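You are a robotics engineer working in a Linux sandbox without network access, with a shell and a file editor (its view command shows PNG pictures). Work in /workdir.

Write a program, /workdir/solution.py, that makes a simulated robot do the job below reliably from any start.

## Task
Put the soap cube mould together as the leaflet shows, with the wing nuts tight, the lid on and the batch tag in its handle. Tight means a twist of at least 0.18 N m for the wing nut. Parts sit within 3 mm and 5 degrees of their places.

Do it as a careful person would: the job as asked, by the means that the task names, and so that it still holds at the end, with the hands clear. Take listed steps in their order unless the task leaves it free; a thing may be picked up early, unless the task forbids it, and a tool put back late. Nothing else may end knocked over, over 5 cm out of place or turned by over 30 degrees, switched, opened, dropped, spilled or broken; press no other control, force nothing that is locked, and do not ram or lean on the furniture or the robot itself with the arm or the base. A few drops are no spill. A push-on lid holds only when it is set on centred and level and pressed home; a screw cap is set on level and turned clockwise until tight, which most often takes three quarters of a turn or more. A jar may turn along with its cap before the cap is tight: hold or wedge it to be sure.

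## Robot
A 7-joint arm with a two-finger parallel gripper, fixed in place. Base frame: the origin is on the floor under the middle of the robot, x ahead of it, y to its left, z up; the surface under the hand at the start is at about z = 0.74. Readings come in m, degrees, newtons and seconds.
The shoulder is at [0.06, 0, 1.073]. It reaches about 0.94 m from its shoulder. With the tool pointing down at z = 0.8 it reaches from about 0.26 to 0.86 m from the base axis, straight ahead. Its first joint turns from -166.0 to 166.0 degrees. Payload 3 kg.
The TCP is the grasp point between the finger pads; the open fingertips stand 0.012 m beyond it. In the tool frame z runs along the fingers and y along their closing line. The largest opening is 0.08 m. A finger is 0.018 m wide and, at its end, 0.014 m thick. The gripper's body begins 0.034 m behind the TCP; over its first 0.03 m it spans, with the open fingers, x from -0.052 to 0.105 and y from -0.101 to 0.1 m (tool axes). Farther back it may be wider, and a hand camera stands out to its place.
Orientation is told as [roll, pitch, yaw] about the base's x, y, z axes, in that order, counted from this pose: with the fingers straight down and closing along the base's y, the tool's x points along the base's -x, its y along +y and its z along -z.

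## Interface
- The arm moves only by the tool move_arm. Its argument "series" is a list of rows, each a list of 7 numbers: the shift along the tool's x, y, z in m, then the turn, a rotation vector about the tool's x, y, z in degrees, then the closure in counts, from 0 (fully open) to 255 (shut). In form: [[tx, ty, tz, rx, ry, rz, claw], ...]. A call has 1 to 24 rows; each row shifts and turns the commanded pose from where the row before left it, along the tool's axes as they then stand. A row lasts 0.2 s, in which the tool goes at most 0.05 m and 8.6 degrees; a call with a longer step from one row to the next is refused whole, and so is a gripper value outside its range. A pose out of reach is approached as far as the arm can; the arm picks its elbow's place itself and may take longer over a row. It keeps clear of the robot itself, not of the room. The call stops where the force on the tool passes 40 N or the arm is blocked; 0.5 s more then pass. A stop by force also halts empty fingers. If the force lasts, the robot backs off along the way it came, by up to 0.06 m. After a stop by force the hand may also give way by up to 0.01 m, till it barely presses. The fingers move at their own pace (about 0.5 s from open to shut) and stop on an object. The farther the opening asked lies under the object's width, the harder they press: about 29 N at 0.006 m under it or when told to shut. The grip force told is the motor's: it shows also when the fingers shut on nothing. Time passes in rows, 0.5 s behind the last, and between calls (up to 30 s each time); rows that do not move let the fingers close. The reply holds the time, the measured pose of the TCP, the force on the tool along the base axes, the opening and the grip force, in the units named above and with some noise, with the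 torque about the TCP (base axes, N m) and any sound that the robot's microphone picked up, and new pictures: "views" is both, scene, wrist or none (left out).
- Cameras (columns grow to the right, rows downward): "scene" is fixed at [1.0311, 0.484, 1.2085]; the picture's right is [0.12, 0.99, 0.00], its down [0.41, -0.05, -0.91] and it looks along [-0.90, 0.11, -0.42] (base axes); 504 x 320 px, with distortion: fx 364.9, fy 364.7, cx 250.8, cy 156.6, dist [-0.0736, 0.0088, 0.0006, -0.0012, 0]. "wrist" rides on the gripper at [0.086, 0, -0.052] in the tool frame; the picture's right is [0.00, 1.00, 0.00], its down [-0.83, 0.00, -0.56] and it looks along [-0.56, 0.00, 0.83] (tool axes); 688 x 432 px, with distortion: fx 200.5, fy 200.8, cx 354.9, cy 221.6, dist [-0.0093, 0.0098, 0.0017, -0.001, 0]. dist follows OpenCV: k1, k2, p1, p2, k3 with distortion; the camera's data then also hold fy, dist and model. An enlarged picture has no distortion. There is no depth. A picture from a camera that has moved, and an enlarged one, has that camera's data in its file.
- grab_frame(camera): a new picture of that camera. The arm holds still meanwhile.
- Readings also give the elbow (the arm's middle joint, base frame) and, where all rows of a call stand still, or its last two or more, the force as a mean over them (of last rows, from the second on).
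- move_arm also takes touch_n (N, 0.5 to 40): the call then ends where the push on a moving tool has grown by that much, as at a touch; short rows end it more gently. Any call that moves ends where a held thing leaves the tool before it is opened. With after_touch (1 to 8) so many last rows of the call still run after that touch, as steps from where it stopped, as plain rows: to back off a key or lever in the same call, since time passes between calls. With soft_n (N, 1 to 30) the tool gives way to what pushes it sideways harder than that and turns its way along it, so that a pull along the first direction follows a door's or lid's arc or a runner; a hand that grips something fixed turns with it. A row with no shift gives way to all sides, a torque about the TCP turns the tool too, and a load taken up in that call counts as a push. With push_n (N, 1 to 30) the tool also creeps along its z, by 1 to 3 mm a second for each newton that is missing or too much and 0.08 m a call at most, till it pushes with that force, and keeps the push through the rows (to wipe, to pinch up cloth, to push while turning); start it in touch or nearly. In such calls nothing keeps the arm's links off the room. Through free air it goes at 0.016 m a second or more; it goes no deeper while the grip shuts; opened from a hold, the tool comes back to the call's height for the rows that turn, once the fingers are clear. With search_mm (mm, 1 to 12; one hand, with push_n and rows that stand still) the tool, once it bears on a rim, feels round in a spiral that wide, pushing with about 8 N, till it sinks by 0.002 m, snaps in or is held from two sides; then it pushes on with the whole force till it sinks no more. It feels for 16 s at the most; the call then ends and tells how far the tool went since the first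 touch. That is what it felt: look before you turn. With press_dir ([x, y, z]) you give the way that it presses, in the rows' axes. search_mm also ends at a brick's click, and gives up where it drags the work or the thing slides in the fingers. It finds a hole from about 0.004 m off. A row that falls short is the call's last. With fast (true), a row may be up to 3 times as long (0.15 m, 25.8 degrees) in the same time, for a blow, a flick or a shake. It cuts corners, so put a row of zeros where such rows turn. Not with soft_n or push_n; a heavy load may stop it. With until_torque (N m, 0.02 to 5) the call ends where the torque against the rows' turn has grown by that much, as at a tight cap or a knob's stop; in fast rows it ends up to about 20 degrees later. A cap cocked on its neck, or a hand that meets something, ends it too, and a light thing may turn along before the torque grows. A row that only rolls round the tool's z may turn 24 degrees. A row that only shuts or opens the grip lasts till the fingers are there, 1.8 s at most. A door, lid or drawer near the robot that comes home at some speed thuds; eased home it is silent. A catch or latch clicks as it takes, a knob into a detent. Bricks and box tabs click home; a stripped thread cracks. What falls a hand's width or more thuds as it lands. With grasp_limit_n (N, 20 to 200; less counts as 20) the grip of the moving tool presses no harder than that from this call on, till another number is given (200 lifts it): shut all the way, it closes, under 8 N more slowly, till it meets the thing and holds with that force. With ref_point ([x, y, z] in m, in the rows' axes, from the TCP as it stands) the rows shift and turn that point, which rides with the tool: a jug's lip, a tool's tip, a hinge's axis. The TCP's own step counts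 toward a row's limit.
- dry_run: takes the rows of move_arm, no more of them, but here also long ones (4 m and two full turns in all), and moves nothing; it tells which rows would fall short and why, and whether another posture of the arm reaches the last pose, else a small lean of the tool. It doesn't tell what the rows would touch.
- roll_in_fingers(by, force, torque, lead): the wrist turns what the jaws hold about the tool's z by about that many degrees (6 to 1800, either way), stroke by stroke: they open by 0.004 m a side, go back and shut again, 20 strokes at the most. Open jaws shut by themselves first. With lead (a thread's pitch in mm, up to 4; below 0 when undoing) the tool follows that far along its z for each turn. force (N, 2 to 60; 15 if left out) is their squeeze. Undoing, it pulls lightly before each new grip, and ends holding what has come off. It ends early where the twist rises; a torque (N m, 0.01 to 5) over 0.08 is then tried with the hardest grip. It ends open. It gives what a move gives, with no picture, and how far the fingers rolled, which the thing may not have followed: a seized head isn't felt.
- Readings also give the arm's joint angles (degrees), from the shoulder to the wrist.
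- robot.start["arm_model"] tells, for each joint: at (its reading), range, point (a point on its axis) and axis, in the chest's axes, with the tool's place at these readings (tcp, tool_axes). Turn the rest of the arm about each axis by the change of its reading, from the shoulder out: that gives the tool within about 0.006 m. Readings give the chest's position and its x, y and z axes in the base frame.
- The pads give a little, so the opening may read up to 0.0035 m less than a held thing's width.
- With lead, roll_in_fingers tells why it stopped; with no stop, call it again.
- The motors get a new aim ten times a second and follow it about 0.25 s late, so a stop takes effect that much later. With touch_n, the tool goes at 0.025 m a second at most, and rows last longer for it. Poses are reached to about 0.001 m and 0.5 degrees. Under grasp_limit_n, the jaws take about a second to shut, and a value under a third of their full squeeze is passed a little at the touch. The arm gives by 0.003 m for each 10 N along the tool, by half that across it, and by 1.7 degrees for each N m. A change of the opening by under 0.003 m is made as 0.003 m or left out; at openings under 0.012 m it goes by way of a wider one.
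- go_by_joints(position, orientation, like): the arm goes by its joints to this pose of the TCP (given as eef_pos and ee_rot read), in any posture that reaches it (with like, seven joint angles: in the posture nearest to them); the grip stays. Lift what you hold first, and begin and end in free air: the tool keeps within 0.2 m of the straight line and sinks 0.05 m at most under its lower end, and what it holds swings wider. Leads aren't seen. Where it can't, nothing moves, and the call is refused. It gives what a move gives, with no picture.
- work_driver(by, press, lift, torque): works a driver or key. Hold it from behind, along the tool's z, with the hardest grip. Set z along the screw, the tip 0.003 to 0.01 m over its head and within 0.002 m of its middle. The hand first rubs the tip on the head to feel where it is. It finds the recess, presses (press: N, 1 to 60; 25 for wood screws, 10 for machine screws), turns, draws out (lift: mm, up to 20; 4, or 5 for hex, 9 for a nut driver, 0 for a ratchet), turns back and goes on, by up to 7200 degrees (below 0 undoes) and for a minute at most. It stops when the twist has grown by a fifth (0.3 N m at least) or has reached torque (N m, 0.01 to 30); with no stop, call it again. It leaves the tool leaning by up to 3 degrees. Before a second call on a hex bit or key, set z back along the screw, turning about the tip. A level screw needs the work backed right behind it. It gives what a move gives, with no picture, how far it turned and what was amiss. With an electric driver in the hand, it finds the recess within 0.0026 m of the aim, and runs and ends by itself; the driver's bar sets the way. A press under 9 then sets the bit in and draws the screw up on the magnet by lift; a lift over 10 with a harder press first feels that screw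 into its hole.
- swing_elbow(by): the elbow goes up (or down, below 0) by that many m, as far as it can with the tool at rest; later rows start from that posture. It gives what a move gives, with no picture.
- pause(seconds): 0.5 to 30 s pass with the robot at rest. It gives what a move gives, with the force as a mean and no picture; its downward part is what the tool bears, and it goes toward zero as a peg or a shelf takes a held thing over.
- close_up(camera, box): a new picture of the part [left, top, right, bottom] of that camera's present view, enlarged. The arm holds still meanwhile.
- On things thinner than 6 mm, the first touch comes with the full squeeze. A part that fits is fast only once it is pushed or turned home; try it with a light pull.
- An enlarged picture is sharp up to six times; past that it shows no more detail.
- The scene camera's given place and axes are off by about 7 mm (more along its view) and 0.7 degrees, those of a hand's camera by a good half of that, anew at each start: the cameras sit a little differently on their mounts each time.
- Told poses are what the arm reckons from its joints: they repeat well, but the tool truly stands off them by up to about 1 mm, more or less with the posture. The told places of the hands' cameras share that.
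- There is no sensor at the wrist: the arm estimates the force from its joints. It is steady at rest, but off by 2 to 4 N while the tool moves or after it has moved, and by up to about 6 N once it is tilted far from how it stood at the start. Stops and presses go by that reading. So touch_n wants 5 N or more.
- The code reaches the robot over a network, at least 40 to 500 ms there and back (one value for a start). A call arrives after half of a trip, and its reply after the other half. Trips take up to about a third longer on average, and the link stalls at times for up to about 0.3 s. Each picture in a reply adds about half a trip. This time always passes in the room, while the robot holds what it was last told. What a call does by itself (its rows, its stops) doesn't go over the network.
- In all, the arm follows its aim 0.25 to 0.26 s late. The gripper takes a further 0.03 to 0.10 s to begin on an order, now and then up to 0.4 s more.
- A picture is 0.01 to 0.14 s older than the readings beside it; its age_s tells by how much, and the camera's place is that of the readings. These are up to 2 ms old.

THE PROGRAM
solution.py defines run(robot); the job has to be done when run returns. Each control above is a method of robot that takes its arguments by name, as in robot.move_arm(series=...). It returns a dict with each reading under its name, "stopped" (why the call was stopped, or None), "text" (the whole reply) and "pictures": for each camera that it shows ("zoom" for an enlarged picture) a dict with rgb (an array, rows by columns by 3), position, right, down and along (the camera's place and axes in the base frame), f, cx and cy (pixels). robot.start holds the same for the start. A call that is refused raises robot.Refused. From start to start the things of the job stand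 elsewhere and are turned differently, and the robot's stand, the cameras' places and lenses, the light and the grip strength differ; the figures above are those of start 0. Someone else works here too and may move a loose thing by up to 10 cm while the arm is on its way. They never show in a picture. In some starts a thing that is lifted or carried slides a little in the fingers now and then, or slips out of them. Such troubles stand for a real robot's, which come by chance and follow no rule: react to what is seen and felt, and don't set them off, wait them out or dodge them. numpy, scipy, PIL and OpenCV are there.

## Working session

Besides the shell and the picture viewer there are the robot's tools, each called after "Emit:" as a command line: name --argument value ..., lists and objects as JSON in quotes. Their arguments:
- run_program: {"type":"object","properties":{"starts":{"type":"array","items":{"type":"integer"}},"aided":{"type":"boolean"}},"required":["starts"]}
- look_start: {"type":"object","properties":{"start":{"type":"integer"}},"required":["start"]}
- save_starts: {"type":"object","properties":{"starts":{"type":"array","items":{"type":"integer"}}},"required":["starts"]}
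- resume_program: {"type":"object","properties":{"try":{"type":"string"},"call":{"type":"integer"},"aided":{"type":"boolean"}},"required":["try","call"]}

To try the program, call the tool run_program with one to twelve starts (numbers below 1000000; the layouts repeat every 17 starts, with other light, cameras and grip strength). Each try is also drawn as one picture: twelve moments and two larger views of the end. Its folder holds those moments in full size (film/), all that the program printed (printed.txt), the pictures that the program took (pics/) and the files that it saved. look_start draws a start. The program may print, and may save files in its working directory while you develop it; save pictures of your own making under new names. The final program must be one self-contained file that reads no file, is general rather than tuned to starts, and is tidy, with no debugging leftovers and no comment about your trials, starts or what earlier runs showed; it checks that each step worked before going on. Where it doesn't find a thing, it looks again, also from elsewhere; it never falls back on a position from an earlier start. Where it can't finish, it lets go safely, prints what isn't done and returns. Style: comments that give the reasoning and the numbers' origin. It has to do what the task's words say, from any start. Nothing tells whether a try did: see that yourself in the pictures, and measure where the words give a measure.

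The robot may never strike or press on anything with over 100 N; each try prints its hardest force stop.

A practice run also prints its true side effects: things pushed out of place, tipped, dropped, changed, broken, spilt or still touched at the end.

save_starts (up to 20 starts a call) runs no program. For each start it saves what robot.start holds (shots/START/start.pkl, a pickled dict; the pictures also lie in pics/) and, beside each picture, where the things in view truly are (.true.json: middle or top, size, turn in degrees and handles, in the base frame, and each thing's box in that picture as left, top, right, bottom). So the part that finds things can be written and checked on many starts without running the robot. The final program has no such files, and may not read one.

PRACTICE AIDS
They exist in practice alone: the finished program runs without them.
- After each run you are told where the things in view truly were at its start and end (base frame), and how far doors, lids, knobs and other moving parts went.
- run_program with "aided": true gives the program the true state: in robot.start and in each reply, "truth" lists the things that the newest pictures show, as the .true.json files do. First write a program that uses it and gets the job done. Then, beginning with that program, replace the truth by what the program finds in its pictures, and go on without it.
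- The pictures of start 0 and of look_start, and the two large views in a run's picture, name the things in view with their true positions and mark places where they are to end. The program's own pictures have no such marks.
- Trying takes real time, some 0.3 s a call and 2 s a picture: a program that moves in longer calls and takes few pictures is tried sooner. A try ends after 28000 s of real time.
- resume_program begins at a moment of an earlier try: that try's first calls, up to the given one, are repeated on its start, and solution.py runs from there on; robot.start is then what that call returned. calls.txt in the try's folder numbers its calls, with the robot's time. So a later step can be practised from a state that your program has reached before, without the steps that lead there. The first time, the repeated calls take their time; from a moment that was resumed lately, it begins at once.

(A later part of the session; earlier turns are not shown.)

```bash
cd /workdir; cat src/f_plan.py src/h_build.py
```

```text
# ------------------------------------------------------------------------------- seats and grasps

BOTH_WAYS = (np.eye(4), turn('z', 180))


class Seat:
    """Where a part belongs on the base (mm, degrees), the kind of part that guides it there, and the
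    height at which it meets that guide. A part without grooves may go in either way round."""

    def __init__(self, shape, position, yaw, guide, entry, either_way=False):
        self.shape, self.guide, self.entry = shape, guide, (entry - position[2]) * MM
        self.place = standing(np.array(position) * MM, yaw)
        # The studs have a ledge 12 mm under their tips. At `past` a part has passed all that can catch it.
        self.ledge = self.entry - 0.012 if shape in (LONG_WALL, BAR) else np.inf
        self.past = self.entry - (0.017 if guide is BASE else 0.008)
        self.ways = BOTH_WAYS if either_way else BOTH_WAYS[:1]


LID_LEVEL = LINER + DIVIDER_HEIGHT  # its ribs rest on the dividers
# The leaflet's steps. Of a pair the far one goes first. The short walls aim 0.3 mm inward, at the lead-in.
WALLS_AND_DIVIDERS = [
    *(Seat(LONG_WALL, (0, side * STUD_Y, 0), 90 - 90 * side, BASE, STUD_TOP) for side in (1, -1)),
    *(Seat(SHORT_WALL, (side * (END_GROOVE_X - 0.3), 0, 0), -90 * side, LONG_WALL, WALL_HEIGHT) for side in (1, -1)),
    *(Seat(LONG_DIVIDER, (0, y, LINER), 0, SHORT_WALL, WALL_HEIGHT, True) for y in CROSS_Y[::-1]),
    *(Seat(SHORT_DIVIDER, (x, 0, LINER), 90, LONG_WALL, WALL_HEIGHT, True) for x in CROSS_X)]
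BARS = [Seat(BAR, (side * STUD_X, 0, WALL_HEIGHT), 90, BASE, STUD_TOP, True) for side in (1, -1)]
NUTS = [Seat(NUT, (i * STUD_X, j * STUD_Y, WALL_HEIGHT + BAR_HEIGHT), 0, BASE, STUD_TOP)
        for i, j in ((1, 1), (-1, -1), (-1, 1), (1, -1))]
LID_AND_TAG = [Seat(LID, (0, 0, LID_LEVEL), 0, BASE, WALL_HEIGHT + BAR_HEIGHT, True),
               Seat(TAG, (0, 0, LID_LEVEL + LID_HEIGHT - SLOT_DEPTH), 0, LID, LID_LEVEL + LID_HEIGHT, True)]

# How a part is held (mm): the width between the pads, the TCP's height over the part's foot, how far off the middle
# the grasp may be, how much higher, and by how many degrees rolled over.
Hold = collections.namedtuple('Hold', 'width height along highers rolls', defaults=((0, 4), range(-18, 19, 2)))
# The pads lie 14 to 18 mm deep. On a bar they end 1.5 mm over its foot, as one comes down over the short wall.
HOLDS = {LONG_WALL: Hold(20, 45, 30), SHORT_WALL: Hold(11.7, 46, 45), LONG_DIVIDER: Hold(3, 42, 80),
         SHORT_DIVIDER: Hold(3, 42, 40), LID: Hold(19, 30, 30), TAG: Hold(2.2, 48, 20),
         BAR: Hold(35.8, 13.8, 50, (0, 1.2, 2.5, 4), (0,))}
RACK_LEAN = 12  # the slots are 5.7 mm wide and 12 mm deep


class Grasp:
    """The tool on a part: `along` it from its middle, the camera at one end or the other, pitched about
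    the closing line. For more reach it may come rolled over; the part then lines up with the pads.
    For more room under the hand it may grip `higher` than is usual."""

    def __init__(self, hold, along, end, pitch, roll, higher):
        self.along, self.end, self.pitch, self.roll = along * MM, end, pitch, roll
        self.width, self.height = hold.width * MM, (hold.height + higher) * MM
        self.opening = self.width + 11 * MM
        self.awkwardness = (along / 40) ** 2 + (pitch / 9) ** 2 + (roll / 3) ** 2 + higher
        self.flat = hold.width > hold.height

    @property
    def tool(self):
        """The tool in the frame of the part that it holds."""
        return shift(self.along, 0, self.height) @ turn('y', self.pitch) @ turn('z', self.end) @ DOWN

    def at(self, part):
        """The tool's pose for taking the part."""
        if self.flat:
            # Rolled over, the hand goes deeper, till its upper finger is down at the part too.
            return part.place @ turn('x', self.roll) @ shift(z=-self.width / 2 * np.sin(np.radians(abs(self.roll)))) @ self.tool
        # A plate in its rack leans with the tool, about the middle of the slot.
        lean = np.clip(self.roll, -RACK_LEAN, RACK_LEAN) if part.shape in RACKS and not part.fallen else 0
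        leaning = part.place @ shift(z=4 * MM) @ turn('x', lean) @ shift(z=self.height - 4 * MM)
        return leaning @ turn('x', self.roll - lean) @ shift(z=-self.height) @ self.tool


@functools.lru_cache
def grasps_for(hold):
    grid = itertools.product(np.linspace(-1, 1, 11) * hold.along, (0, 180), range(-28, 29, 4), hold.rolls, hold.highers)
    return [Grasp(hold, *choice) for choice in grid]


def hand_clear(tool, opening, parts, margin=1.5 * MM):
    """Whether the hand keeps off these parts; the wrist too, if the hand leans enough to bring that down."""
    hand = Part(draw_hand(round(opening / MM)), tool)
    near = (part for part in parts if distance(part.place, tool) < 0.16 + part.shape.radii[2])
    return (all(hand.gap_to([part]) > margin for part in near)
            and (not 28 < tilt_of(tool @ DOWN) < 70 or Part(WRIST, tool).gap_to(parts) > 0))


def grasps_on(arm, part, hold, around):
    """The grasps on a part that the arm reaches with the hand clear of the parts around, the plainest first."""
    # With the camera at one end the last joint may be near its stop, which leaves it no room to go on.
    cramped = {end: max(0, 30 - arm.wrist_room(part.place @ turn('z', end) @ DOWN)) for end in (0, 180)}
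    for grasp in sorted(grasps_for(hold), key=lambda grasp: grasp.awkwardness + cramped[grasp.end] / 5):
        tool = grasp.at(part)
        if arm.spare_reach(tool) > 0 and hand_clear(tool, grasp.opening, around) and arm.reaches(tool):
            yield grasp


def plan(arm, part, hold, target, ways, entry, around):
    """The plainest grasp that also serves at the target, with the way round that the part goes there; or None."""
    # Of two ways round, the one with the smaller swing keeps the part's ends off the surroundings.
    ways = sorted(ways, key=lambda way: abs(wrap(yaw_of(target @ way) - yaw_of(part.place))))
    for grasp, way in ((grasp, way) for grasp in grasps_on(arm, part, hold, around) for way in ways):
        tool = target @ way @ grasp.tool
        if arm.reaches(tool) and arm.reaches(raised(tool, entry + 5 * MM)) and hand_clear(tool, grasp.opening, around, MM):
            return grasp, way
    return None


# All the quarter turns of a box, except those that only swap its sides.
QUARTER_TURNS = [pose(rotation=matrix) for matrix in Rotation.create_group('O').as_matrix().round() if matrix[:, 1].sum() > 0]


def boxes_of(part):
    """The part as a plain box that stands on one of its lower faces and fits between the jaws, the most level first.

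    Yields the quarter turn from the part's axes to the box's, the box, and how to hold it.
    """
    middle = part.place @ part.shape.middle
    for quarter in sorted(QUARTER_TURNS, key=lambda quarter: -(middle @ quarter)[2, 2]):
        length, width, height = np.abs(part.shape.size / MM @ quarter[:3, :3])
        if (middle @ quarter)[2, 2] < 0.5:
            return
        if part.shape is LID and np.array_equal(quarter, np.eye(4)):
            yield quarter, part, HOLDS[LID]
        elif width < 60:
            box = Part(draw_plain(part.shape.name, (length, width, height)), middle @ quarter @ shift(z=-height / 2 * MM), fallen=True)
            # The fingers are planned to end 2 mm over its foot at the least.
            yield quarter, box, Hold(width, max(height - 3, 14.3), max(length / 2 - 12, 0), (0, 1.2, 2.5) if height < 15 else (0, 4))


# ------------------------------------------------------------------------- parts that drop into place

class Builder:
    """Takes the parts that drop into their seats, and puts them there."""
    TOUCH = 10  # N; the force reading wanders by up to 4 N in a move
    # A part that catches is lifted a little and let down again, off by these (mm, mm, degrees). The arm
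    # meets a pose to about 0.5 mm, which is about the play.
    NUDGES = 2 * ((0, 0, 0), (0, 0, 0), (0, 0, 0), (0, 0.7, 0), (0, -0.7, 0), (0.7, 0, 0), (-0.7, 0, 0), (0, 0, 0.4),
                  (0, 0, -0.4), (0.7, 0.7, 0), (-0.7, -0.7, 0), (0.7, -0.7, 0), (-0.7, 0.7, 0))
    # On the studs' ledge a part has 1.1 mm of play, twice that under it. Slid to and fro (mm along it, across it
    # and down, at 3 N a mm) it finds the way; the grip's give takes up half of such a stroke.
    ZIGZAG = ((0, 0, -1), (0, 2.5, -2), (0, -2.5, -2.5), (1.5, 2.5, -3), (1.5, -2.5, -3.5), (-1.5, 2.5, -4),
              (-1.5, -2.5, -4.5), (0, 0, -5))

    def __init__(self, arm, bench):
        self.arm, self.bench = arm, bench
        self.doubted = set()  # the kinds of part that seemed shifted, and have been searched for since

    def make_room(self):
        """Beside a standing wall the hand can't get down to a bar, so such a bar is laid on the other one first."""
        arm, bench = self.arm, self.bench
        walls = [Part(seat.shape, bench.base @ seat.place) for seat in WALLS_AND_DIVIDERS if seat.shape is LONG_WALL]
        bars = [part for part in bench.loose if part.shape is BAR]
        shut_in = [bar for bar in bars if not any(grasps_on(arm, bar, HOLDS[BAR], walls))]
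        if len(shut_in) != 1 or len(bars) != 2:
            return
        bar, lower = shut_in[0], next(part for part in bars if part not in shut_in)
        target = raised(lower.place, BAR_HEIGHT * MM)
        bench.loose.remove(bar)
        planned = not lower.fallen and plan(arm, bar, HOLDS[BAR], target, BOTH_WAYS, 0, bench.obstacles())
        if not planned:
            bench.loose.append(self.rearrange(bar))
            return
        grasp, way = planned
        self.take(bar, grasp)
        tool = target @ way @ grasp.tool
        arm.travel(raised(tool, 0.01))
        arm.move(raised(tool, -2 * MM), speed=0.025, touch_n=6)
        arm.release()
        bench.loose.append(Part(BAR, target @ way))

    def put_in(self, seat):
        bench = self.bench
        target = bench.base @ bench.target(seat)

        def effort(part):
            """A fallen part goes first, and the upper of two; then one that needs no turning round, then the nearest."""
            swing = min(abs(wrap(yaw_of(target @ way) - yaw_of(part.place))) for way in seat.ways)
            on_top = any(other.stands_over(part.middle(), 0) and other.middle()[2] < part.middle()[2] for other in like)
            return not on_top, not part.fallen, swing > 120, distance(part.place, target)

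        like = [part for part in bench.loose if part.shape is seat.shape]
        if not like:
            raise Trouble(f'no {seat.shape.name} was found')
        part = min(like, key=effort)
        bench.loose.remove(part)
        moves = 0
        while not (planned := plan(self.arm, part, HOLDS[seat.shape], target, seat.ways, seat.entry, bench.obstacles())):
            moves += 1
            if moves > 4:
                raise Trouble(f'no grasp on the {seat.shape.name} serves at its seat')
            part = self.rearrange(part)
        grasp, way = planned
        dbg('=====', seat.shape.name, 'grasp', round(grasp.along * 1e3), grasp.pitch, grasp.roll, grasp.height * 1e3, 'yaw', round(tool_yaw(grasp.at(part))), 'way', yaw_of(way), 'fallen' * part.fallen, 't', self.arm.reply['t'])
        self.take(part, grasp)
        self.insert(seat, way, inv(grasp.tool))
        self.arm.release()
        self.check(seat, way)

    def plan_lay_out(self, part):
        """How to take a part as it lies to the free end of the table.

        Lying on a face, it can only be pinched by its edges. It is left with its top over the table's edge, where
        the fingers get at both faces. A wall, bar or lid that is the right way up is set on its foot. Any other
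        is let go leaning by 30 degrees, so that it falls on a face.
        Returns the part as a box, the grasp, the tool's pose for setting it down, and whether it lies on a face.
        """
        bench, shape = self.bench, part.shape
        for quarter, box, hold in boxes_of(part):
            on_face = quarter[2, 1] == 1 and shape is not BAR
            stays = on_face or quarter[2, 2] == 1 and shape not in RACKS
            yard = bench.table.place @ shift(max(0.07, box.shape.size[0] / 2 + 0.008), 0.035 if on_face else 0.09)
            # The plan leaves 12 mm under the part, which may slide or swivel in the fingers.
            target = yard @ shift(z=0.012) @ (turn('z', 180) if stays else turn('x', -30))
            if planned := plan(self.arm, box, hold, target, BOTH_WAYS[:1] if on_face else BOTH_WAYS, 0.03, bench.obstacles()):
                grasp, way = planned
                dbg('===== lay out', shape.name, 'on face', on_face, 'stays', stays, 'grasp', round(grasp.along * 1e3), grasp.pitch, grasp.roll, grasp.height * 1e3, 'yaw', round(tool_yaw(grasp.at(box))))
                return box, grasp, target @ way @ grasp.tool, on_face
        return None

    def lay_out(self, box, grasp, setting, on_face):
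        arm, bench = self.arm, self.bench
        self.take(box, grasp, to_ground=grasp.flat)
        arm.travel(raised(setting, 0.03), setting)
        arm.move(raised(setting, -0.018), speed=0.012, touch_n=6)
        dbg('  set down', mmdeg(to_step(inv(setting) @ arm.tool)), arm.force, arm.opening * 1e3)
        arm.release()
        if on_face:
            # Now that it lies flat, it is pinched afresh and slid out till its middle is 5 mm from the edge.
            arm.move(raised(setting, -0.019), speed=0.006, touch_n=5)
            arm.move(raised(arm.aim, 0.5 * MM))
            arm.grip(grasp.opening)
            dbg('  pinched', arm.opening * 1e3, arm.force, arm.tool[2, 3] * 1e3)
            arm.move(shift(*-0.03 * bench.table.place[:3, 1]) @ arm.aim, speed=0.03, rest=1)
            arm.release()
        arm.move(arm.aim @ shift(z=-0.03), speed=0.05)
        return (setting @ inv(grasp.tool))[:3, 3]

    def plan_drag(self, part):
        """The shortest slide that leaves room for a grasp on a part, and the tool's pose for pressing on its top."""
        arm, obstacles, boxes = self.arm, self.bench.obstacles(), list(boxes_of(part))
        dip = min(part.gap_to(obstacles), 0) - 2 * MM  # as measured, it may dip into what it lies on
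        _, box, _ = boxes[0]
        top = [apply(box.place, box.shape.size * (along, 0, 1)) for along in (0, 0.2, -0.2, 0.4, -0.4)]
        presses = [standing(point, yaw) @ turn('y', lean) @ shift(-np.sign(lean) * FINGER_SIDE, 0, FINGER_END) @ DOWN
                   for point, lean, yaw in itertools.product(top, (0, 12, -12, 24, -24, 36, -36), range(0, 360, 15))]
        presses = [tool for tool in presses if hand_clear(tool, 0, obstacles, MM) and arm.reaches(tool)]

        def moved(part, slide):
            return Part(part.shape, shift(*slide) @ part.place, fallen=True)

        def has_grasp(slide):
            return any(any(grasps_on(arm, moved(box, slide), hold._replace(highers=hold.highers[1:2], rolls=hold.rolls[::9]), obstacles))
                       for _, box, hold in boxes)

        for length, way in itertools.product(np.arange(0.03, 0.2, 0.015), range(0, 360, 15)) if presses else ():
            # It goes 10 mm farther than it has to.
            slides = np.outer(np.arange(0.01, length + 0.011, 0.005), turn('z', yaw_of(box.place) + way)[:3, 0])
            if (self.bench.on_table(part.middle() + slides[-1], 0.05) and all(moved(part, slide).gap_to(obstacles) > dip for slide in slides[::-2])
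                    and has_grasp(slides[-3]) and has_grasp(slides[-1])):
                for tool in presses:
                    if all(hand_clear(shift(*slide) @ tool, 0, obstacles, MM) for slide in slides[::-3]) and arm.reaches(shift(*slides[-1]) @ tool):
                        dbg('===== drag', part.shape.name, 'by', slides[-1] * 1e3, 'lean', tilt_of(tool @ DOWN), 'yaw', tool_yaw(tool), 'at', apply(inv(box.place), tool[:3, 3]) * 1e3)
                        return tool, slides[-1]
        return None

    def drag(self, tool, slide):
        """Slides a part along under the shut fingers, whose rubber holds it better than the ground does."""
        arm = self.arm
        arm.travel(arm.within_reach(raised(tool, 0.07)), tool)
        arm.jaws(0)
        arm.move(raised(tool, -0.005), speed=0.015, touch_n=6)
        dbg('  on top', mmdeg(to_step(inv(tool) @ arm.tool)), arm.force)
        arm.move(shift(*slide) @ arm.aim, speed=0.04, push_n=7)
        dbg('  dragged', (arm.tool[:3, 3] - tool[:3, 3]) * 1e3, arm.force)
        arm.aim = arm.tool
        arm.move(arm.within_reach(raised(arm.aim, 0.03)), speed=0.05)

    def rearrange(self, part):
        """Moves a part that no grasp takes to its seat as it lies. Returns it as it is found afterwards."""
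        if planned := self.plan_lay_out(part):
            spot = self.lay_out(*planned)
        elif planned := self.plan_drag(part):
            self.drag(*planned)
            spot = part.middle() + planned[1]
        else:
            raise Trouble(f'the hand finds no room at the {part.shape.name}')
        found, support = self.bench.measure(part.shape, spot)
        if support < 0.6:
            raise Trouble(f'the {part.shape.name} is not where it was moved to')
        return found

    def look_again(self, part, grasp):
        """A last look, from over everything and from beside the part: seen edge on, a plate doesn't show where it ends."""
        arm, tool = self.arm, grasp.at(part)
        lookouts = (shift(*side * part.place[:3, 1]) @ raised(tool, self.bench.mat[2, 3] + 0.13 - tool[2, 3]) for side in (-0.05, 0.05))
        arm.travel(arm.within_reach(min(lookouts, key=lambda pose: abs(arm.spare_reach(pose) - arm.EASY_SPARE))), tool)
        arm.jaws(0.05)
        fit = fit_standing(part, [arm.look(part.corners())], self.bench.around())
        dbg('  part ', mmdeg(fit.freedoms[0].step), fit.support, fit.cross_support, len(fit.weights))
        shifted = fit.cross_support < 0.66 and part.shape not in self.doubted
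        if shifted or fit.support < 0.6 or abs(wrap(yaw_of(fit.place) - yaw_of(part.place))) > 90:
            self.doubted.add(part.shape)
            raise Trouble(f'the {part.shape.name} is not where it was')
        part.place = upright(fit.place)

    def take(self, part, grasp, to_ground=False):
        """Grips a part and lifts it clear. For a thin one the fingers go on by up to 4.5 mm, till they meet the ground."""
        arm = self.arm
        if not part.fallen:
            self.look_again(part, grasp)
        tool = grasp.at(part)
        before = arm.within_reach(tool @ shift(z=-0.025))
        if part.fallen:
            arm.travel(arm.overhead(before), tool)
        arm.jaws(grasp.opening + (0 if grasp.flat else 0.08 * np.sin(np.radians(abs(grasp.roll)))))
        above = arm.within_reach(raised(before, 0.045))
        # The room round a fallen part is less well known, so there the whole way down ends at a touch.
        stopped = arm.move(above, before, **({'touch_n': 1.5 * self.TOUCH} if part.fallen else {}))
        if stopped or arm.move(tool, speed=0.025, touch_n=self.TOUCH, rest=1) and distance(arm.tool, tool) > 2 * MM:
            self.bench.snags.append(Part(SNAG, tool @ shift(y=grasp.opening / 2 + 0.007)))
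            raise Trouble(f'the fingers met something beside the {part.shape.name}')
        if to_ground:
            arm.move(arm.within_reach(tool @ shift(z=4.5 * MM)), speed=0.006, touch_n=5)
            dbg('  at ground', mmdeg(to_step(inv(tool) @ arm.tool)), arm.force)
        arm.grip(grasp.opening)
        # A plate comes out of its rack the way that it leans.
        held = tool @ inv(grasp.tool)
        up = (held if part.shape in RACKS and tilt_of(held) < 20 else np.eye(4))[:3, 2]
        arm.move(arm.within_reach(shift(*0.025 * up) @ arm.aim), speed=0.04)
        dbg('  lifted', arm.opening * 1e3, arm.force, arm.torque)
        if not arm.holds(grasp.width, 3 * MM if to_ground else 0):
            raise Trouble(f'the fingers missed the {part.shape.name}')
        if abs(tool[2, 1]) > 0.5:
            # The hand is turned upright before it goes over anything.
            arm.rise()
            arm.travel(arm.within_reach(tool_pose(arm.aim[:3, 3], tool_yaw(tool))))

    def insert(self, seat, way, in_hand):
        """Lowers the held part into its seat.

        A part that catches at one end swivels between the pads under less force than the arm can feel.
        So it first goes slowly a little way into its guides, and goes on once both ends are seen to be in.
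        """
        arm, bench = self.arm, self.bench
        ends = np.outer((-0.5, 0.5), (seat.shape.size[0], 0, 0))

        def tool_over(base, height, nudge=(0, 0, 0)):
            off = standing((nudge[0] * MM, nudge[1] * MM, height), nudge[2])
            return base @ bench.target(seat) @ off @ way @ inv(in_hand)

        def higher_end(base):
            return apply(inv(base @ seat.place) @ arm.tool @ in_hand, ends)[:, 2].max()

        base, in_hand = bench.bring(seat.shape, in_hand, raised(bench.target(seat), seat.entry + 0.02) @ way)
        for nudge in self.NUDGES:
            height = min(higher_end(base), seat.entry)
            inside = height < seat.past + 0.003
            start = min(height + 0.003, seat.past) if inside else height + 0.003
            arm.move(arm.within_reach(tool_over(base, start, nudge)), speed=0.06, rest=1)
            if inside:
                # A stop takes effect 0.25 s late, so the last of the way is slow.
                if not arm.move(tool_over(base, 0.004, nudge), speed=0.025, touch_n=self.TOUCH):
                    arm.move(tool_over(base, -0.003, nudge), speed=0.01, touch_n=self.TOUCH)
            elif abs(height - seat.ledge) < 0.003:
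                arm.move(*(tool_over(base, seat.ledge + z * MM, np.add(nudge, (x, y, 0))) for x, y, z in self.ZIGZAG),
                         speed=0.007, rest=1)
            else:
                arm.move(tool_over(base, seat.past, nudge), speed=0.012, touch_n=self.TOUCH)
            base, in_hand = bench.see_in_hand(seat.shape, in_hand)
            dbg('  down ', nudge, mmdeg(to_step(inv(base @ bench.target(seat) @ way) @ arm.tool @ in_hand)), arm.force)
            # The task allows 3 mm, and an end is measured to about 0.8 mm.
            if higher_end(base) < 2.2 * MM:
                return
        arm.move(arm.within_reach(raised(arm.aim, seat.entry + 0.01 - higher_end(base))), speed=0.05)
        raise Trouble(f'the {seat.shape.name} would not go in')

    def check(self, seat, way):
        arm, bench = self.arm, self.bench
        arm.move(arm.within_reach(raised(arm.aim, 0.03)), arm.overhead(arm.aim), rest=1)
        part = Part(seat.shape, bench.base @ bench.target(seat) @ way)
        fit = bench.fit_mould(bench.look_at_mould(part), Freedom([part], (0.001, 0.001, 0.001, 0.7, 0.7, 0.5)))
        found = inv(bench.adopt(fit)) @ fit.place_of(part)
        dbg('  check', mmdeg(to_step(inv(seat.place @ way) @ found)))
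        if fit.support_of([part]) < 0.45:
            raise Trouble(f'the {seat.shape.name} has not stayed in its seat')
        bench.built.append(Part(seat.shape, standing((*found[:2, 3], seat.place[2, 3]), yaw_of(found)), seat.place @ way))
```

```bash
cd /workdir; cat src/g_bench.py src/z_run.py dev/x_inject.py
```

```text
# ------------------------------------------------------------------------------ keeping track of things

KIT = {LONG_WALL: 2, LID: 1, BAR: 2, TAG: 1, SHORT_DIVIDER: 4, SHORT_WALL: 2, LONG_DIVIDER: 2, NUT: 4}
DROPPED_IN = [shape for shape in KIT if shape is not NUT]
# The kit is laid out along the base, mostly in front of it. The search takes in the table's whole length.
FIELD_MIDDLE, FIELD = shift(y=-0.05), (0.66, 0.32)


def levels_of(shape):
    """Where a part may stand, over the mat. A bar lies on its rests or on the other bar; anything may be off the mat."""
    return (REST_HEIGHT, REST_HEIGHT + BAR_HEIGHT * MM, 0, -MAT_THICKNESS) if shape is BAR else (0, -MAT_THICKNESS)


class Bench:
    """What is known of the things on the table, and the looks that keep that up to date."""

    def __init__(self, arm):
        self.arm, self.base, self.mat = arm, None, None
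        self.white = np.full(3, 160.0)  # a usual white, until the liner has been seen
        self.loose = []  # parts on the table, in the robot's frame
        self.built = []  # parts in the mould, in the base's frame
        self.fixtures = []  # the table, the mat, and the racks and rests on it
        self.snags = []  # where the fingers have met something
        self.table, self.ground, self.rounds = None, None, 0

    def mould(self, base=None):
        base = self.base if base is None else base
        return [Part(BASE, base), *(Part(part.shape, base @ part.place) for part in self.built)]

    def outline(self):
        return apply(self.base, BASE.corners())

    def around(self, part=None):
        return [other for other in self.loose if other is not part] + self.mould()

    def obstacles(self):
        return self.fixtures + self.snags + self.around()

    def look_down(self, point, yaw, away=0.36):
        """A wide view from straight above a point, or none if the arm can't get there."""
        arm = self.arm
        try:
            arm.travel(arm.viewpoint(point, yaw, away, lean=20, slant=0))
        except Trouble:
            return []
        corners = [(i * 0.7 * away, j * 1.1 * away, 0) for i in (-1, 1) for j in (-1, 1)]
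        return [arm.look(apply(standing(point, yaw), corners))]

    def find_base(self):
        """The scene camera says roughly where the base is; failing that, the hand camera goes round."""
        arm = self.arm
        level = TABLE + MAT_THICKNESS + BASE_HEIGHT * MM
        in_reach = shift(*arm.shoulder[:2], level)
        bearings = arm.bearing(arm.tool[:3, 3]) + np.array([0, 40, -40, 80, -80])
        overviews = (view for bearing in bearings
                     for view in self.look_down(apply(in_reach @ turn('z', bearing), (0.6, 0, 0)), bearing, 0.42))
        for overview in itertools.chain([View(arm.lenses['scene'], arm.room_camera)], overviews):
            for guess in itertools.islice(LevelMap([overview], in_reach, (0.9, 0.9)).guesses(BASE, self.white, 0.2), 2):
                views = self.look_down(guess[:3, 3], arm.bearing(guess[:3, 3])) or [overview]
                for place in itertools.islice(LevelMap(views, guess, (0.25, 0.25)).guesses(BASE, self.white, 0.2), 1):
                    fit = fit_part(Part(BASE, place), views, (0.01, 0.01, 0.01, 1, 1, 2), (0.008, 0.008, 0.012, 0, 0, 2))
                    dbg('base', guess[:3, 3] * 1e3, yaw_of(guess), fit.place[:3, 3] * 1e3, yaw_of(fit.place), fit.support)
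                    if fit.support > 0.6:
                        # Both ways round are alike; its y is taken to point away from the robot.
                        across = arm.bearing(place[:3, 3]) - 90
                        self.base = standing(fit.place[:3, 3], across + wrap(yaw_of(fit.place) - across, 180))
                        return
        raise Trouble('the base was not found')

    def calibrate(self):
        """Six views of the base, turned and leaning against each other, show how the hand camera sits."""
        arm, views = self.arm, []
        for yaw, lean, slant in ((0, 0, 20), (0, 20, 0), (90, -20, 42), (90, 0, 20), (180, 20, 0), (180, 0, 20)):
            with contextlib.suppress(Trouble):
                arm.travel(arm.viewpoint(self.base[:3, 3], yaw_of(self.base) + yaw, 0.26, lean, slant))
                views.append(arm.look(self.outline()))
        base, arm.mount = calibrate(views, self.base, arm.mount)
        self.base = upright(base)
        self.mat = raised(self.base, -BASE_HEIGHT * MM)
        liner = apply(self.base, np.outer(np.linspace(-0.08, 0.08, 21), (1, 0, 0)))
        self.white = np.median([view.sample(view.project(liner)[None]) for view in views], axis=(0, 1, 2))
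        view = arm.look_from_room(apply(self.base, 1.3 * BASE.corners()))
        spread = (0.01, 0.01, 0.01, 0.7, 0.7, 0.7)
        fit = fit_part(Part(BASE, self.base), [view], spread, (0.025, 0.025, 0.02, 0, 0, 0))
        fit = fit_part(Part(BASE, fit.place), [view], spread, (0.004, 0.004, 0.004, 0, 0, 1.5))
        dbg('room camera', mmdeg(to_step(inv(self.base) @ fit.place)), fit.support, self.white)
        if fit.support > 0.4:
            arm.room_camera = self.base @ inv(fit.place) @ arm.room_camera

    def find_mould(self):
        """Finds the mould again, which someone may have pushed. It is known by its long walls, if it has any."""
        views = next(filter(None, (self.look_down(self.base[:3, 3], yaw_of(self.base) + yaw, 0.4) for yaw in (90, 45, 135))), [])
        marks = [part for part in self.built if part.shape is LONG_WALL] or [Part(BASE, np.eye(4))]
        chart = LevelMap(views, raised(self.base, TOP_FACES[marks[0].shape][0] * MM), (0.32, 0.28))
        guesses = [place @ way @ inv(mark.place) for place in itertools.islice(chart.guesses(marks[0].shape, self.white), 3)
                   for way in BOTH_WAYS for mark in marks]
        fits = [Fit(views, [Freedom(self.mould(base), (0.005, 0.005, 0.001, 0.15, 0.15, 2), (0.008, 0.008, 0, 0, 0, 2))])
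                for base in [self.base, *guesses] if abs(wrap(yaw_of(base) - yaw_of(self.base))) < 90]
        best = max(fits, key=lambda fit: fit.support)
        dbg('  mould again', mmdeg(to_step(inv(self.base) @ best.place)), [round(fit.support, 2) for fit in fits])
        if best.support < 0.4:
            raise Trouble('the mould was not found again')
        self.base = standing((*best.place[:2, 3], self.base[2, 3]), yaw_of(best.place))

    def look_round(self):
        """A row of views along the table. Every other round is taken from between and beyond the last one's places."""
        self.rounds += 1
        xs, y = ((-0.36, -0.18, 0, 0.18, 0.36), -0.07) if self.rounds % 2 else ((-0.42, -0.27, -0.09, 0.09, 0.27, 0.45), -0.11)
        return [view for x in xs for view in self.look_down(apply(self.mat, (x, y, 0)), yaw_of(self.mat) + 90)]

    def missing(self, shape):
        return KIT[shape] - sum(part.shape is shape for part in self.built + self.loose)

    def on_table(self, point, margin=0.0):
        """Whether a point lies on the table and before the leaflet, which stands 70 mm behind the base."""
        x, y, _ = apply(inv(self.mat), point)
        return min(0.62 - abs(x), 0.16 - y, apply(inv(self.table.place), point)[1]) > margin

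    def find_standing(self, shape, views):
        for level in levels_of(shape):
            yield from find_parts(shape, views, raised(self.mat @ FIELD_MIDDLE, level), FIELD, self.white, self.around())

    def first_survey(self):
        """Finds the parts as they were laid out, and with them their racks and rests."""
        views = self.look_round()
        mat, self.table = find_mat_and_table(views, self.mat @ FIELD_MIDDLE, FIELD, self.white)
        self.fixtures = [mat, self.table]
        for shape in DROPPED_IN:
            for part in itertools.islice(self.find_standing(shape, views), KIT[shape]):
                self.loose.append(part)
                foot = raised(part.place, self.mat[2, 3] - part.place[2, 3])
                if shape in RACKS:
                    self.fixtures.append(Part(RACKS[shape], foot))
                elif shape is BAR:
                    self.fixtures += [Part(BAR_REST, foot @ shift(x)) for x in (-0.04, 0.04)]
        dbg('survey', len(views), 'views, missing', [shape.name for shape in KIT if self.missing(shape)])
        if any(map(self.missing, DROPPED_IN)):
            self.survey()

    def survey(self, with_nuts=False):
        """Checks the known parts and searches for the others. Nuts are only looked for once they are wanted."""
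        views = []
        for _ in range(2):
            views += self.look_round()
            self.loose = [part for part in self.loose if part.shape is not NUT and (
                part.fallen or fit_standing(part, nearest_views(views, part.place, 2), self.around(part)).support > 0.5)]
            for shape in filter(self.missing, DROPPED_IN):
                self.search(shape, views)
            if with_nuts:
                self.search_nuts(views)
            dbg('survey', len(views), 'views, missing', [shape.name for shape in KIT if self.missing(shape)])
            if not any(map(self.missing, KIT if with_nuts else DROPPED_IN)):
                return

    def search(self, shape, views):
        """Looks closely wherever a missing part may be: where one seems to stand, where there is most of its
        colour, and at the mould, on whose walls a wall's colour doesn't show."""
        stands = [part.middle() for part in itertools.islice(self.find_standing(shape, views), self.missing(shape))]
        coloured = (apply(place, shape.middle[:3, 3]) for place in Silhouettes(shape, views, self.white, self.around()).places())
        seen, doubtful = [], []
        for spot in [*stands, *itertools.islice(coloured, 12), self.base[:3, 3]]:
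            if self.missing(shape) and self.on_table(spot) and all(np.linalg.norm((spot - other)[:2]) > 0.06 for other in seen):
                seen.append(spot)
                part, support = self.measure(shape, spot)
                # A true fit finds 0.7 of the edges or more, unless other things cover much; a false one finds up to 0.6.
                if support > 0.68:
                    self.loose.append(part)
                elif support > 0.55:
                    doubtful.append((support, part))
        if doubtful and self.missing(shape):
            self.loose.append(max(doubtful, key=lambda entry: entry[0])[1])

    def measure(self, shape, spot):
        """The part near a spot, however it lies, and the support that views from three sides give it."""
        arm, views = self.arm, []
        arm.jaws(arm.WIDEST)
        for side, lean, slant in ((-60, 0, 28), (0, 15, 5), (60, 0, 28)):
            with contextlib.suppress(Trouble):
                arm.travel(arm.viewpoint(spot, arm.bearing(spot) + side, 0.3, lean, slant))
                views.append(arm.look(spot + 0.15 * np.r_[np.eye(3)[:2], -np.eye(3)[:2]]))
        if len(views) < 2:
            return None, 0
        fit = fit_fallen(shape, views, self.white, self.around())
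        part, support = Part(shape, fit.place, fallen=True), fit.support
        # Where it stands on its foot, or a plate in its rack, a fit that knows this is the finer one.
        level = self.mat[2, 3] + min(levels_of(shape), key=lambda level: abs(self.mat[2, 3] + level - part.place[2, 3]))
        racked = any(rack.shape is RACKS.get(shape) and distance(rack.place, part.place) < 0.012 for rack in self.fixtures)
        if tilt_of(part.place) < 5 and abs(level - part.place[2, 3]) < 0.004 and (racked or shape not in RACKS):
            fit = fit_standing(Part(shape, standing((*part.place[:2, 3], level), yaw_of(part.place))), views, self.around())
            if fit.support > support - 0.07:
                part, support = Part(shape, upright(fit.place)), max(fit.support, support)
        dbg('  measured', shape.name, 'near', spot * 1e3, 'at', part.middle() * 1e3, 'tilt', tilt_of(part.place), 'yaw', yaw_of(part.place), 'fallen', part.fallen, support)
        return part, support

    def search_nuts(self, views):
        self.ground = Ground(views, self.mat @ FIELD_MIDDLE, FIELD, self.white, self.around())
        spots = list(filter(self.on_table, self.ground.spots))[:7]
        dbg('spots', *[apply(inv(self.base), spot)[:2].round(3) * 1e3 for spot in spots])
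        spots = (spot for spot in spots if not any(part.stands_over(spot, 0.008) for part in self.loose))
        for nut in itertools.islice(filter(None, map(self.measure_nut, spots)), self.missing(NUT)):
            self.loose.append(nut)

    def measure_nut(self, spot, levels=None):
        """The nut at this spot, from two views 40 degrees apart; None if there is none."""
        arm, views = self.arm, []
        for side in (-45, 45):
            arm.travel(arm.viewpoint(spot, arm.bearing(spot) + side, 0.28, slant=28))
            views.append(arm.look(spot + 0.035 * np.r_[np.eye(3), -np.eye(3)]))
        if levels is None:
            levels = self.mat[2, 3] - np.array([1, 0.5, 0]) * MAT_THICKNESS
        fit = fit_nut(views, spot, levels, self.around())
        dbg('  nut', fit.place[:3, 3] * 1e3, 'tilt', tilt_of(fit.place), 'xtilt', np.degrees(np.arcsin(fit.place[2, 0])), 'yaw', yaw_of(fit.place), 'low', apply(fit.place, NUT_HULL)[:, 2].min() * 1e3, fit.support)
        return Part(NUT, fit.place) if fit.support > 0.6 else None

    def look_at_mould(self, part):
        """Both cameras on the mould and one more part; each sees well across the other's line of sight."""
        points = np.concatenate([self.outline(), part.corners()])
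        return [self.arm.look(points), self.arm.look_from_room(points)]

    def fit_mould(self, views, freedom, least=0.35):
        """Fits the mould and one more part together, so that the cameras' errors cancel between them."""
        mould = self.mould()
        freedoms = [Freedom(mould, (0.003, 0.003, 0.001, 0.15, 0.15, 1), (0.004, 0.004, 0, 0, 0, 1))]
        freedoms += [Freedom(mould + freedom.parts, (0.001, 0.001, 0.001, 0.15, 0.15, 0.15), view=view) for view in views[1:]]
        # Built parts have some 0.6 mm of play.
        freedoms += [Freedom([part], (0.3 * MM, 0.3 * MM, 0, 0, 0, 0.12)) for part in mould[1:]]
        fit = Fit(views, [*freedoms, freedom])
        dbg('  mould', mmdeg(freedoms[0].step), fit.support_of(mould), '| part', mmdeg(freedom.step), fit.support_of(freedom.parts), fit.found(freedom.parts)[1])
        if fit.support_of(mould) < least:
            raise Trouble('the mould is not where it was')
        return fit

    def adopt(self, fit):
        """Keeps what a fit found of the mould. Returns the base as the hand camera saw it; the height
        and level that are kept are the calibrated ones."""
        base = fit.place
        for part, seen in zip(self.built, fit.parts[1:]):
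            part.place = inv(base) @ fit.place_of(seen)
        self.base = standing((*base[:2, 3], self.base[2, 3]), yaw_of(base))
        return base

    def bring(self, shape, in_hand, place):
        """Brings a held part to this place in the base's frame, wherever the mould is by now, and sees both."""
        arm = self.arm
        arm.travel(arm.within_reach(self.base @ place @ inv(in_hand)))
        # In its place the mould shows 0.8 of its edges or more, until the lid is on; shifted along itself, up to 0.7.
        with contextlib.suppress(Trouble):
            return self.see_in_hand(shape, in_hand, least=0.4 if shape in (LID, TAG) else 0.75)
        self.find_mould()
        arm.travel(arm.within_reach(self.base @ place @ inv(in_hand)))
        return self.see_in_hand(shape, in_hand)

    def see_in_hand(self, shape, in_hand, least=0.35):
        """The base as the hand camera sees it, and the held part's pose in the tool's frame.

        Mostly a part is where it was gripped. It can also have slid between the pads; that is only
        believed where it explains clearly more edges.
        """
        views = self.look_at_mould(Part(shape, self.arm.tool @ in_hand))
        tool = views[0].tool
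        best, most = None, 0
        # Each guess is a turn between the pads and how far to search from there.
        for swing, search in ((0, None), (0, (0.01, 0, 0.01, 0, 8, 0)), *((swing, (0.01, 0, 0.01, 0, 8, 0)) for swing in (14, -14, 28, -28))):
            if swing and best.support_of(best.parts[-1:]) > 0.65:
                break
            held = Part(shape, tool @ turn('y', swing) @ in_hand)
            slack, swivel = (0.006, 5) if search else (0.7 * MM, 0.4)
            fit = self.fit_mould(views, Freedom([held], (slack, 0.7 * MM, slack, 0.5, swivel, 0.5), search, tool), least)
            if best is None or fit.merit_of([held]) > 1.1 * most + 1.3:
                best, most = fit, fit.merit_of([held])
        if best.support_of(best.parts[-1:]) < 0.45:
            raise Trouble(f'the {shape.name} is not seen in the hand')
        return self.adopt(best), inv(tool) @ best.place_of(best.parts[-1])

    def target(self, seat):
        """The seat on the base, with each of its ends carried along by the guide that is nearest to it."""
        guides = [part for part in self.built if part.shape is seat.guide]
        if not guides:
            return seat.place
        ends = apply(seat.place, np.outer((-0.5, 0.5), (seat.shape.size[0], 0, 0)))
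        for end in ends:
            guide = min(guides, key=lambda part: np.linalg.norm(part.seat[:3, 3] - end))
            end[:] = apply(guide.place @ inv(guide.seat), end)
        return standing((*ends.mean(axis=0)[:2], seat.place[2, 3]), heading(ends[1] - ends[0]))


# ------------------------------------------------------------------------------------------- the job

TRIES = 8  # at one seat, each after a new look at everything


def let_go(arm):
    """Puts what the hand holds back where it came from, and takes the hand up."""
    if arm.load is not None:
        taken_at, _ = arm.load
        if arm.opening > 0.5 * MM:
            with contextlib.suppress(Trouble):
                arm.travel(arm.within_reach(raised(taken_at, 0.025)), taken_at)
                arm.move(raised(taken_at, -0.003), speed=0.02, touch_n=8)
        arm.release()
    if arm.aim[2, 3] < TABLE + 0.12:
        arm.move(arm.within_reach(arm.aim @ shift(z=-0.025)), speed=0.06)
    arm.rise()


def work(arm, bench, todo):
    builder, nut_fitter = Builder(arm, bench), NutFitter(arm, bench)
    failures = 0
    while todo:
        seat = todo[0]
        dbg(save_state(arm, bench, todo))
        try:
            if seat.shape is LONG_WALL:
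                builder.make_room()
            (nut_fitter if seat.shape is NUT else builder).put_in(seat)
        except Trouble as trouble:
            failures += 1
            if failures >= TRIES:
                raise
            print(f'{trouble}; looking again')
            let_go(arm)
            bench.find_mould()
            bench.survey(with_nuts=seat.shape is NUT)
        else:
            failures = 0
            arm.barred.clear()
            bench.snags.clear()
            todo.pop(0)


def run(robot):
    arm = Arm(robot)
    bench = Bench(arm)
    todo = [*WALLS_AND_DIVIDERS, *BARS, *NUTS, *LID_AND_TAG]
    try:
        arm.unhook()
        bench.find_base()
        bench.calibrate()
        bench.first_survey()
        work(arm, bench, todo)
    except Exception as trouble:  # whatever it is, the hand still has to let go safely
        dbg(_tb.format_exc()[-900:] if not isinstance(trouble, Trouble) else '')
        print(f'Stopped: {trouble}. Not done: {", ".join(seat.shape.name for seat in todo)}.')
    with contextlib.suppress(Trouble):
        let_go(arm)
def drop_on_way(arm,target,f,speed=.2):
    arm.rise(); a=arm.aim; b=arm.overhead(target); d=b[:3,3]-a[:3,3]
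    dy=np.clip(wrap(tool_yaw(b)-tool_yaw(a)),-arm.wrist_room(a)+10,arm.wrist_room(a)-10)
    P=lambda u: arm.within_reach(shift(*(a[:3,3]+u*d))@turn('z',u*dy)@pose(rotation=a[:3,:3]))
    n=int(max(3,np.linalg.norm(d)/(.2*speed),abs(dy)/7)); path=[P((k+1)/n) for k in range(n)]
    steps=[to_step(inv(p)@q) for p,q in zip([a,*path],path)][:24]; k=int(f*len(steps))
    op=int(round(255*(1-(arm.opening+.02)/.08)))
    r=arm.call('move_arm',series=[[*map(float,s),arm.claw if i<k else op] for i,s in enumerate(steps)])
    arm.claw=op; arm._read(r); arm.aim=arm.tool; arm.load=None; dbg('INJECTED DROP',round(f,2))

TRIES=4
def run(robot):
    arm=Arm(robot); bench=Bench(arm); todo=[*WALLS_AND_DIVIDERS,*BARS,*LID_AND_TAG]
    rng=np.random.default_rng(int(abs(arm.tool[0,3])*1e4)+SEED)
    pending=[rng.choice([s for s in todo if s.shape is sh]) for sh in KINDS]
    _ins=Builder.insert
    def ins(self,seat,way,in_hand):
        if seat in pending:
            pending.remove(seat); load=arm.load
            drop_on_way(arm,bench.base@seat.place@way@inv(in_hand),rng.uniform(.05,.9)); arm.jaws(0); arm.load=load; raise Trouble('injected')
        return _ins(self,seat,way,in_hand)
    Builder.insert=ins
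    arm.unhook(); bench.find_base(); bench.calibrate(); bench.first_survey()
    while todo and pending:
        n=max(todo.index(s) for s in pending)+1; part=todo[:n]
        try: work(arm,bench,part)
        except Trouble as e:
            print('GAVE UP',part[0].shape.name,e); let_go(arm); s=part.pop(0); KIT[s.shape]-=1
            if s in pending: pending.remove(s)
            if s.shape in (LONG_WALL,SHORT_WALL,LID): break
        todo[:n]=part
    let_go(arm)
```

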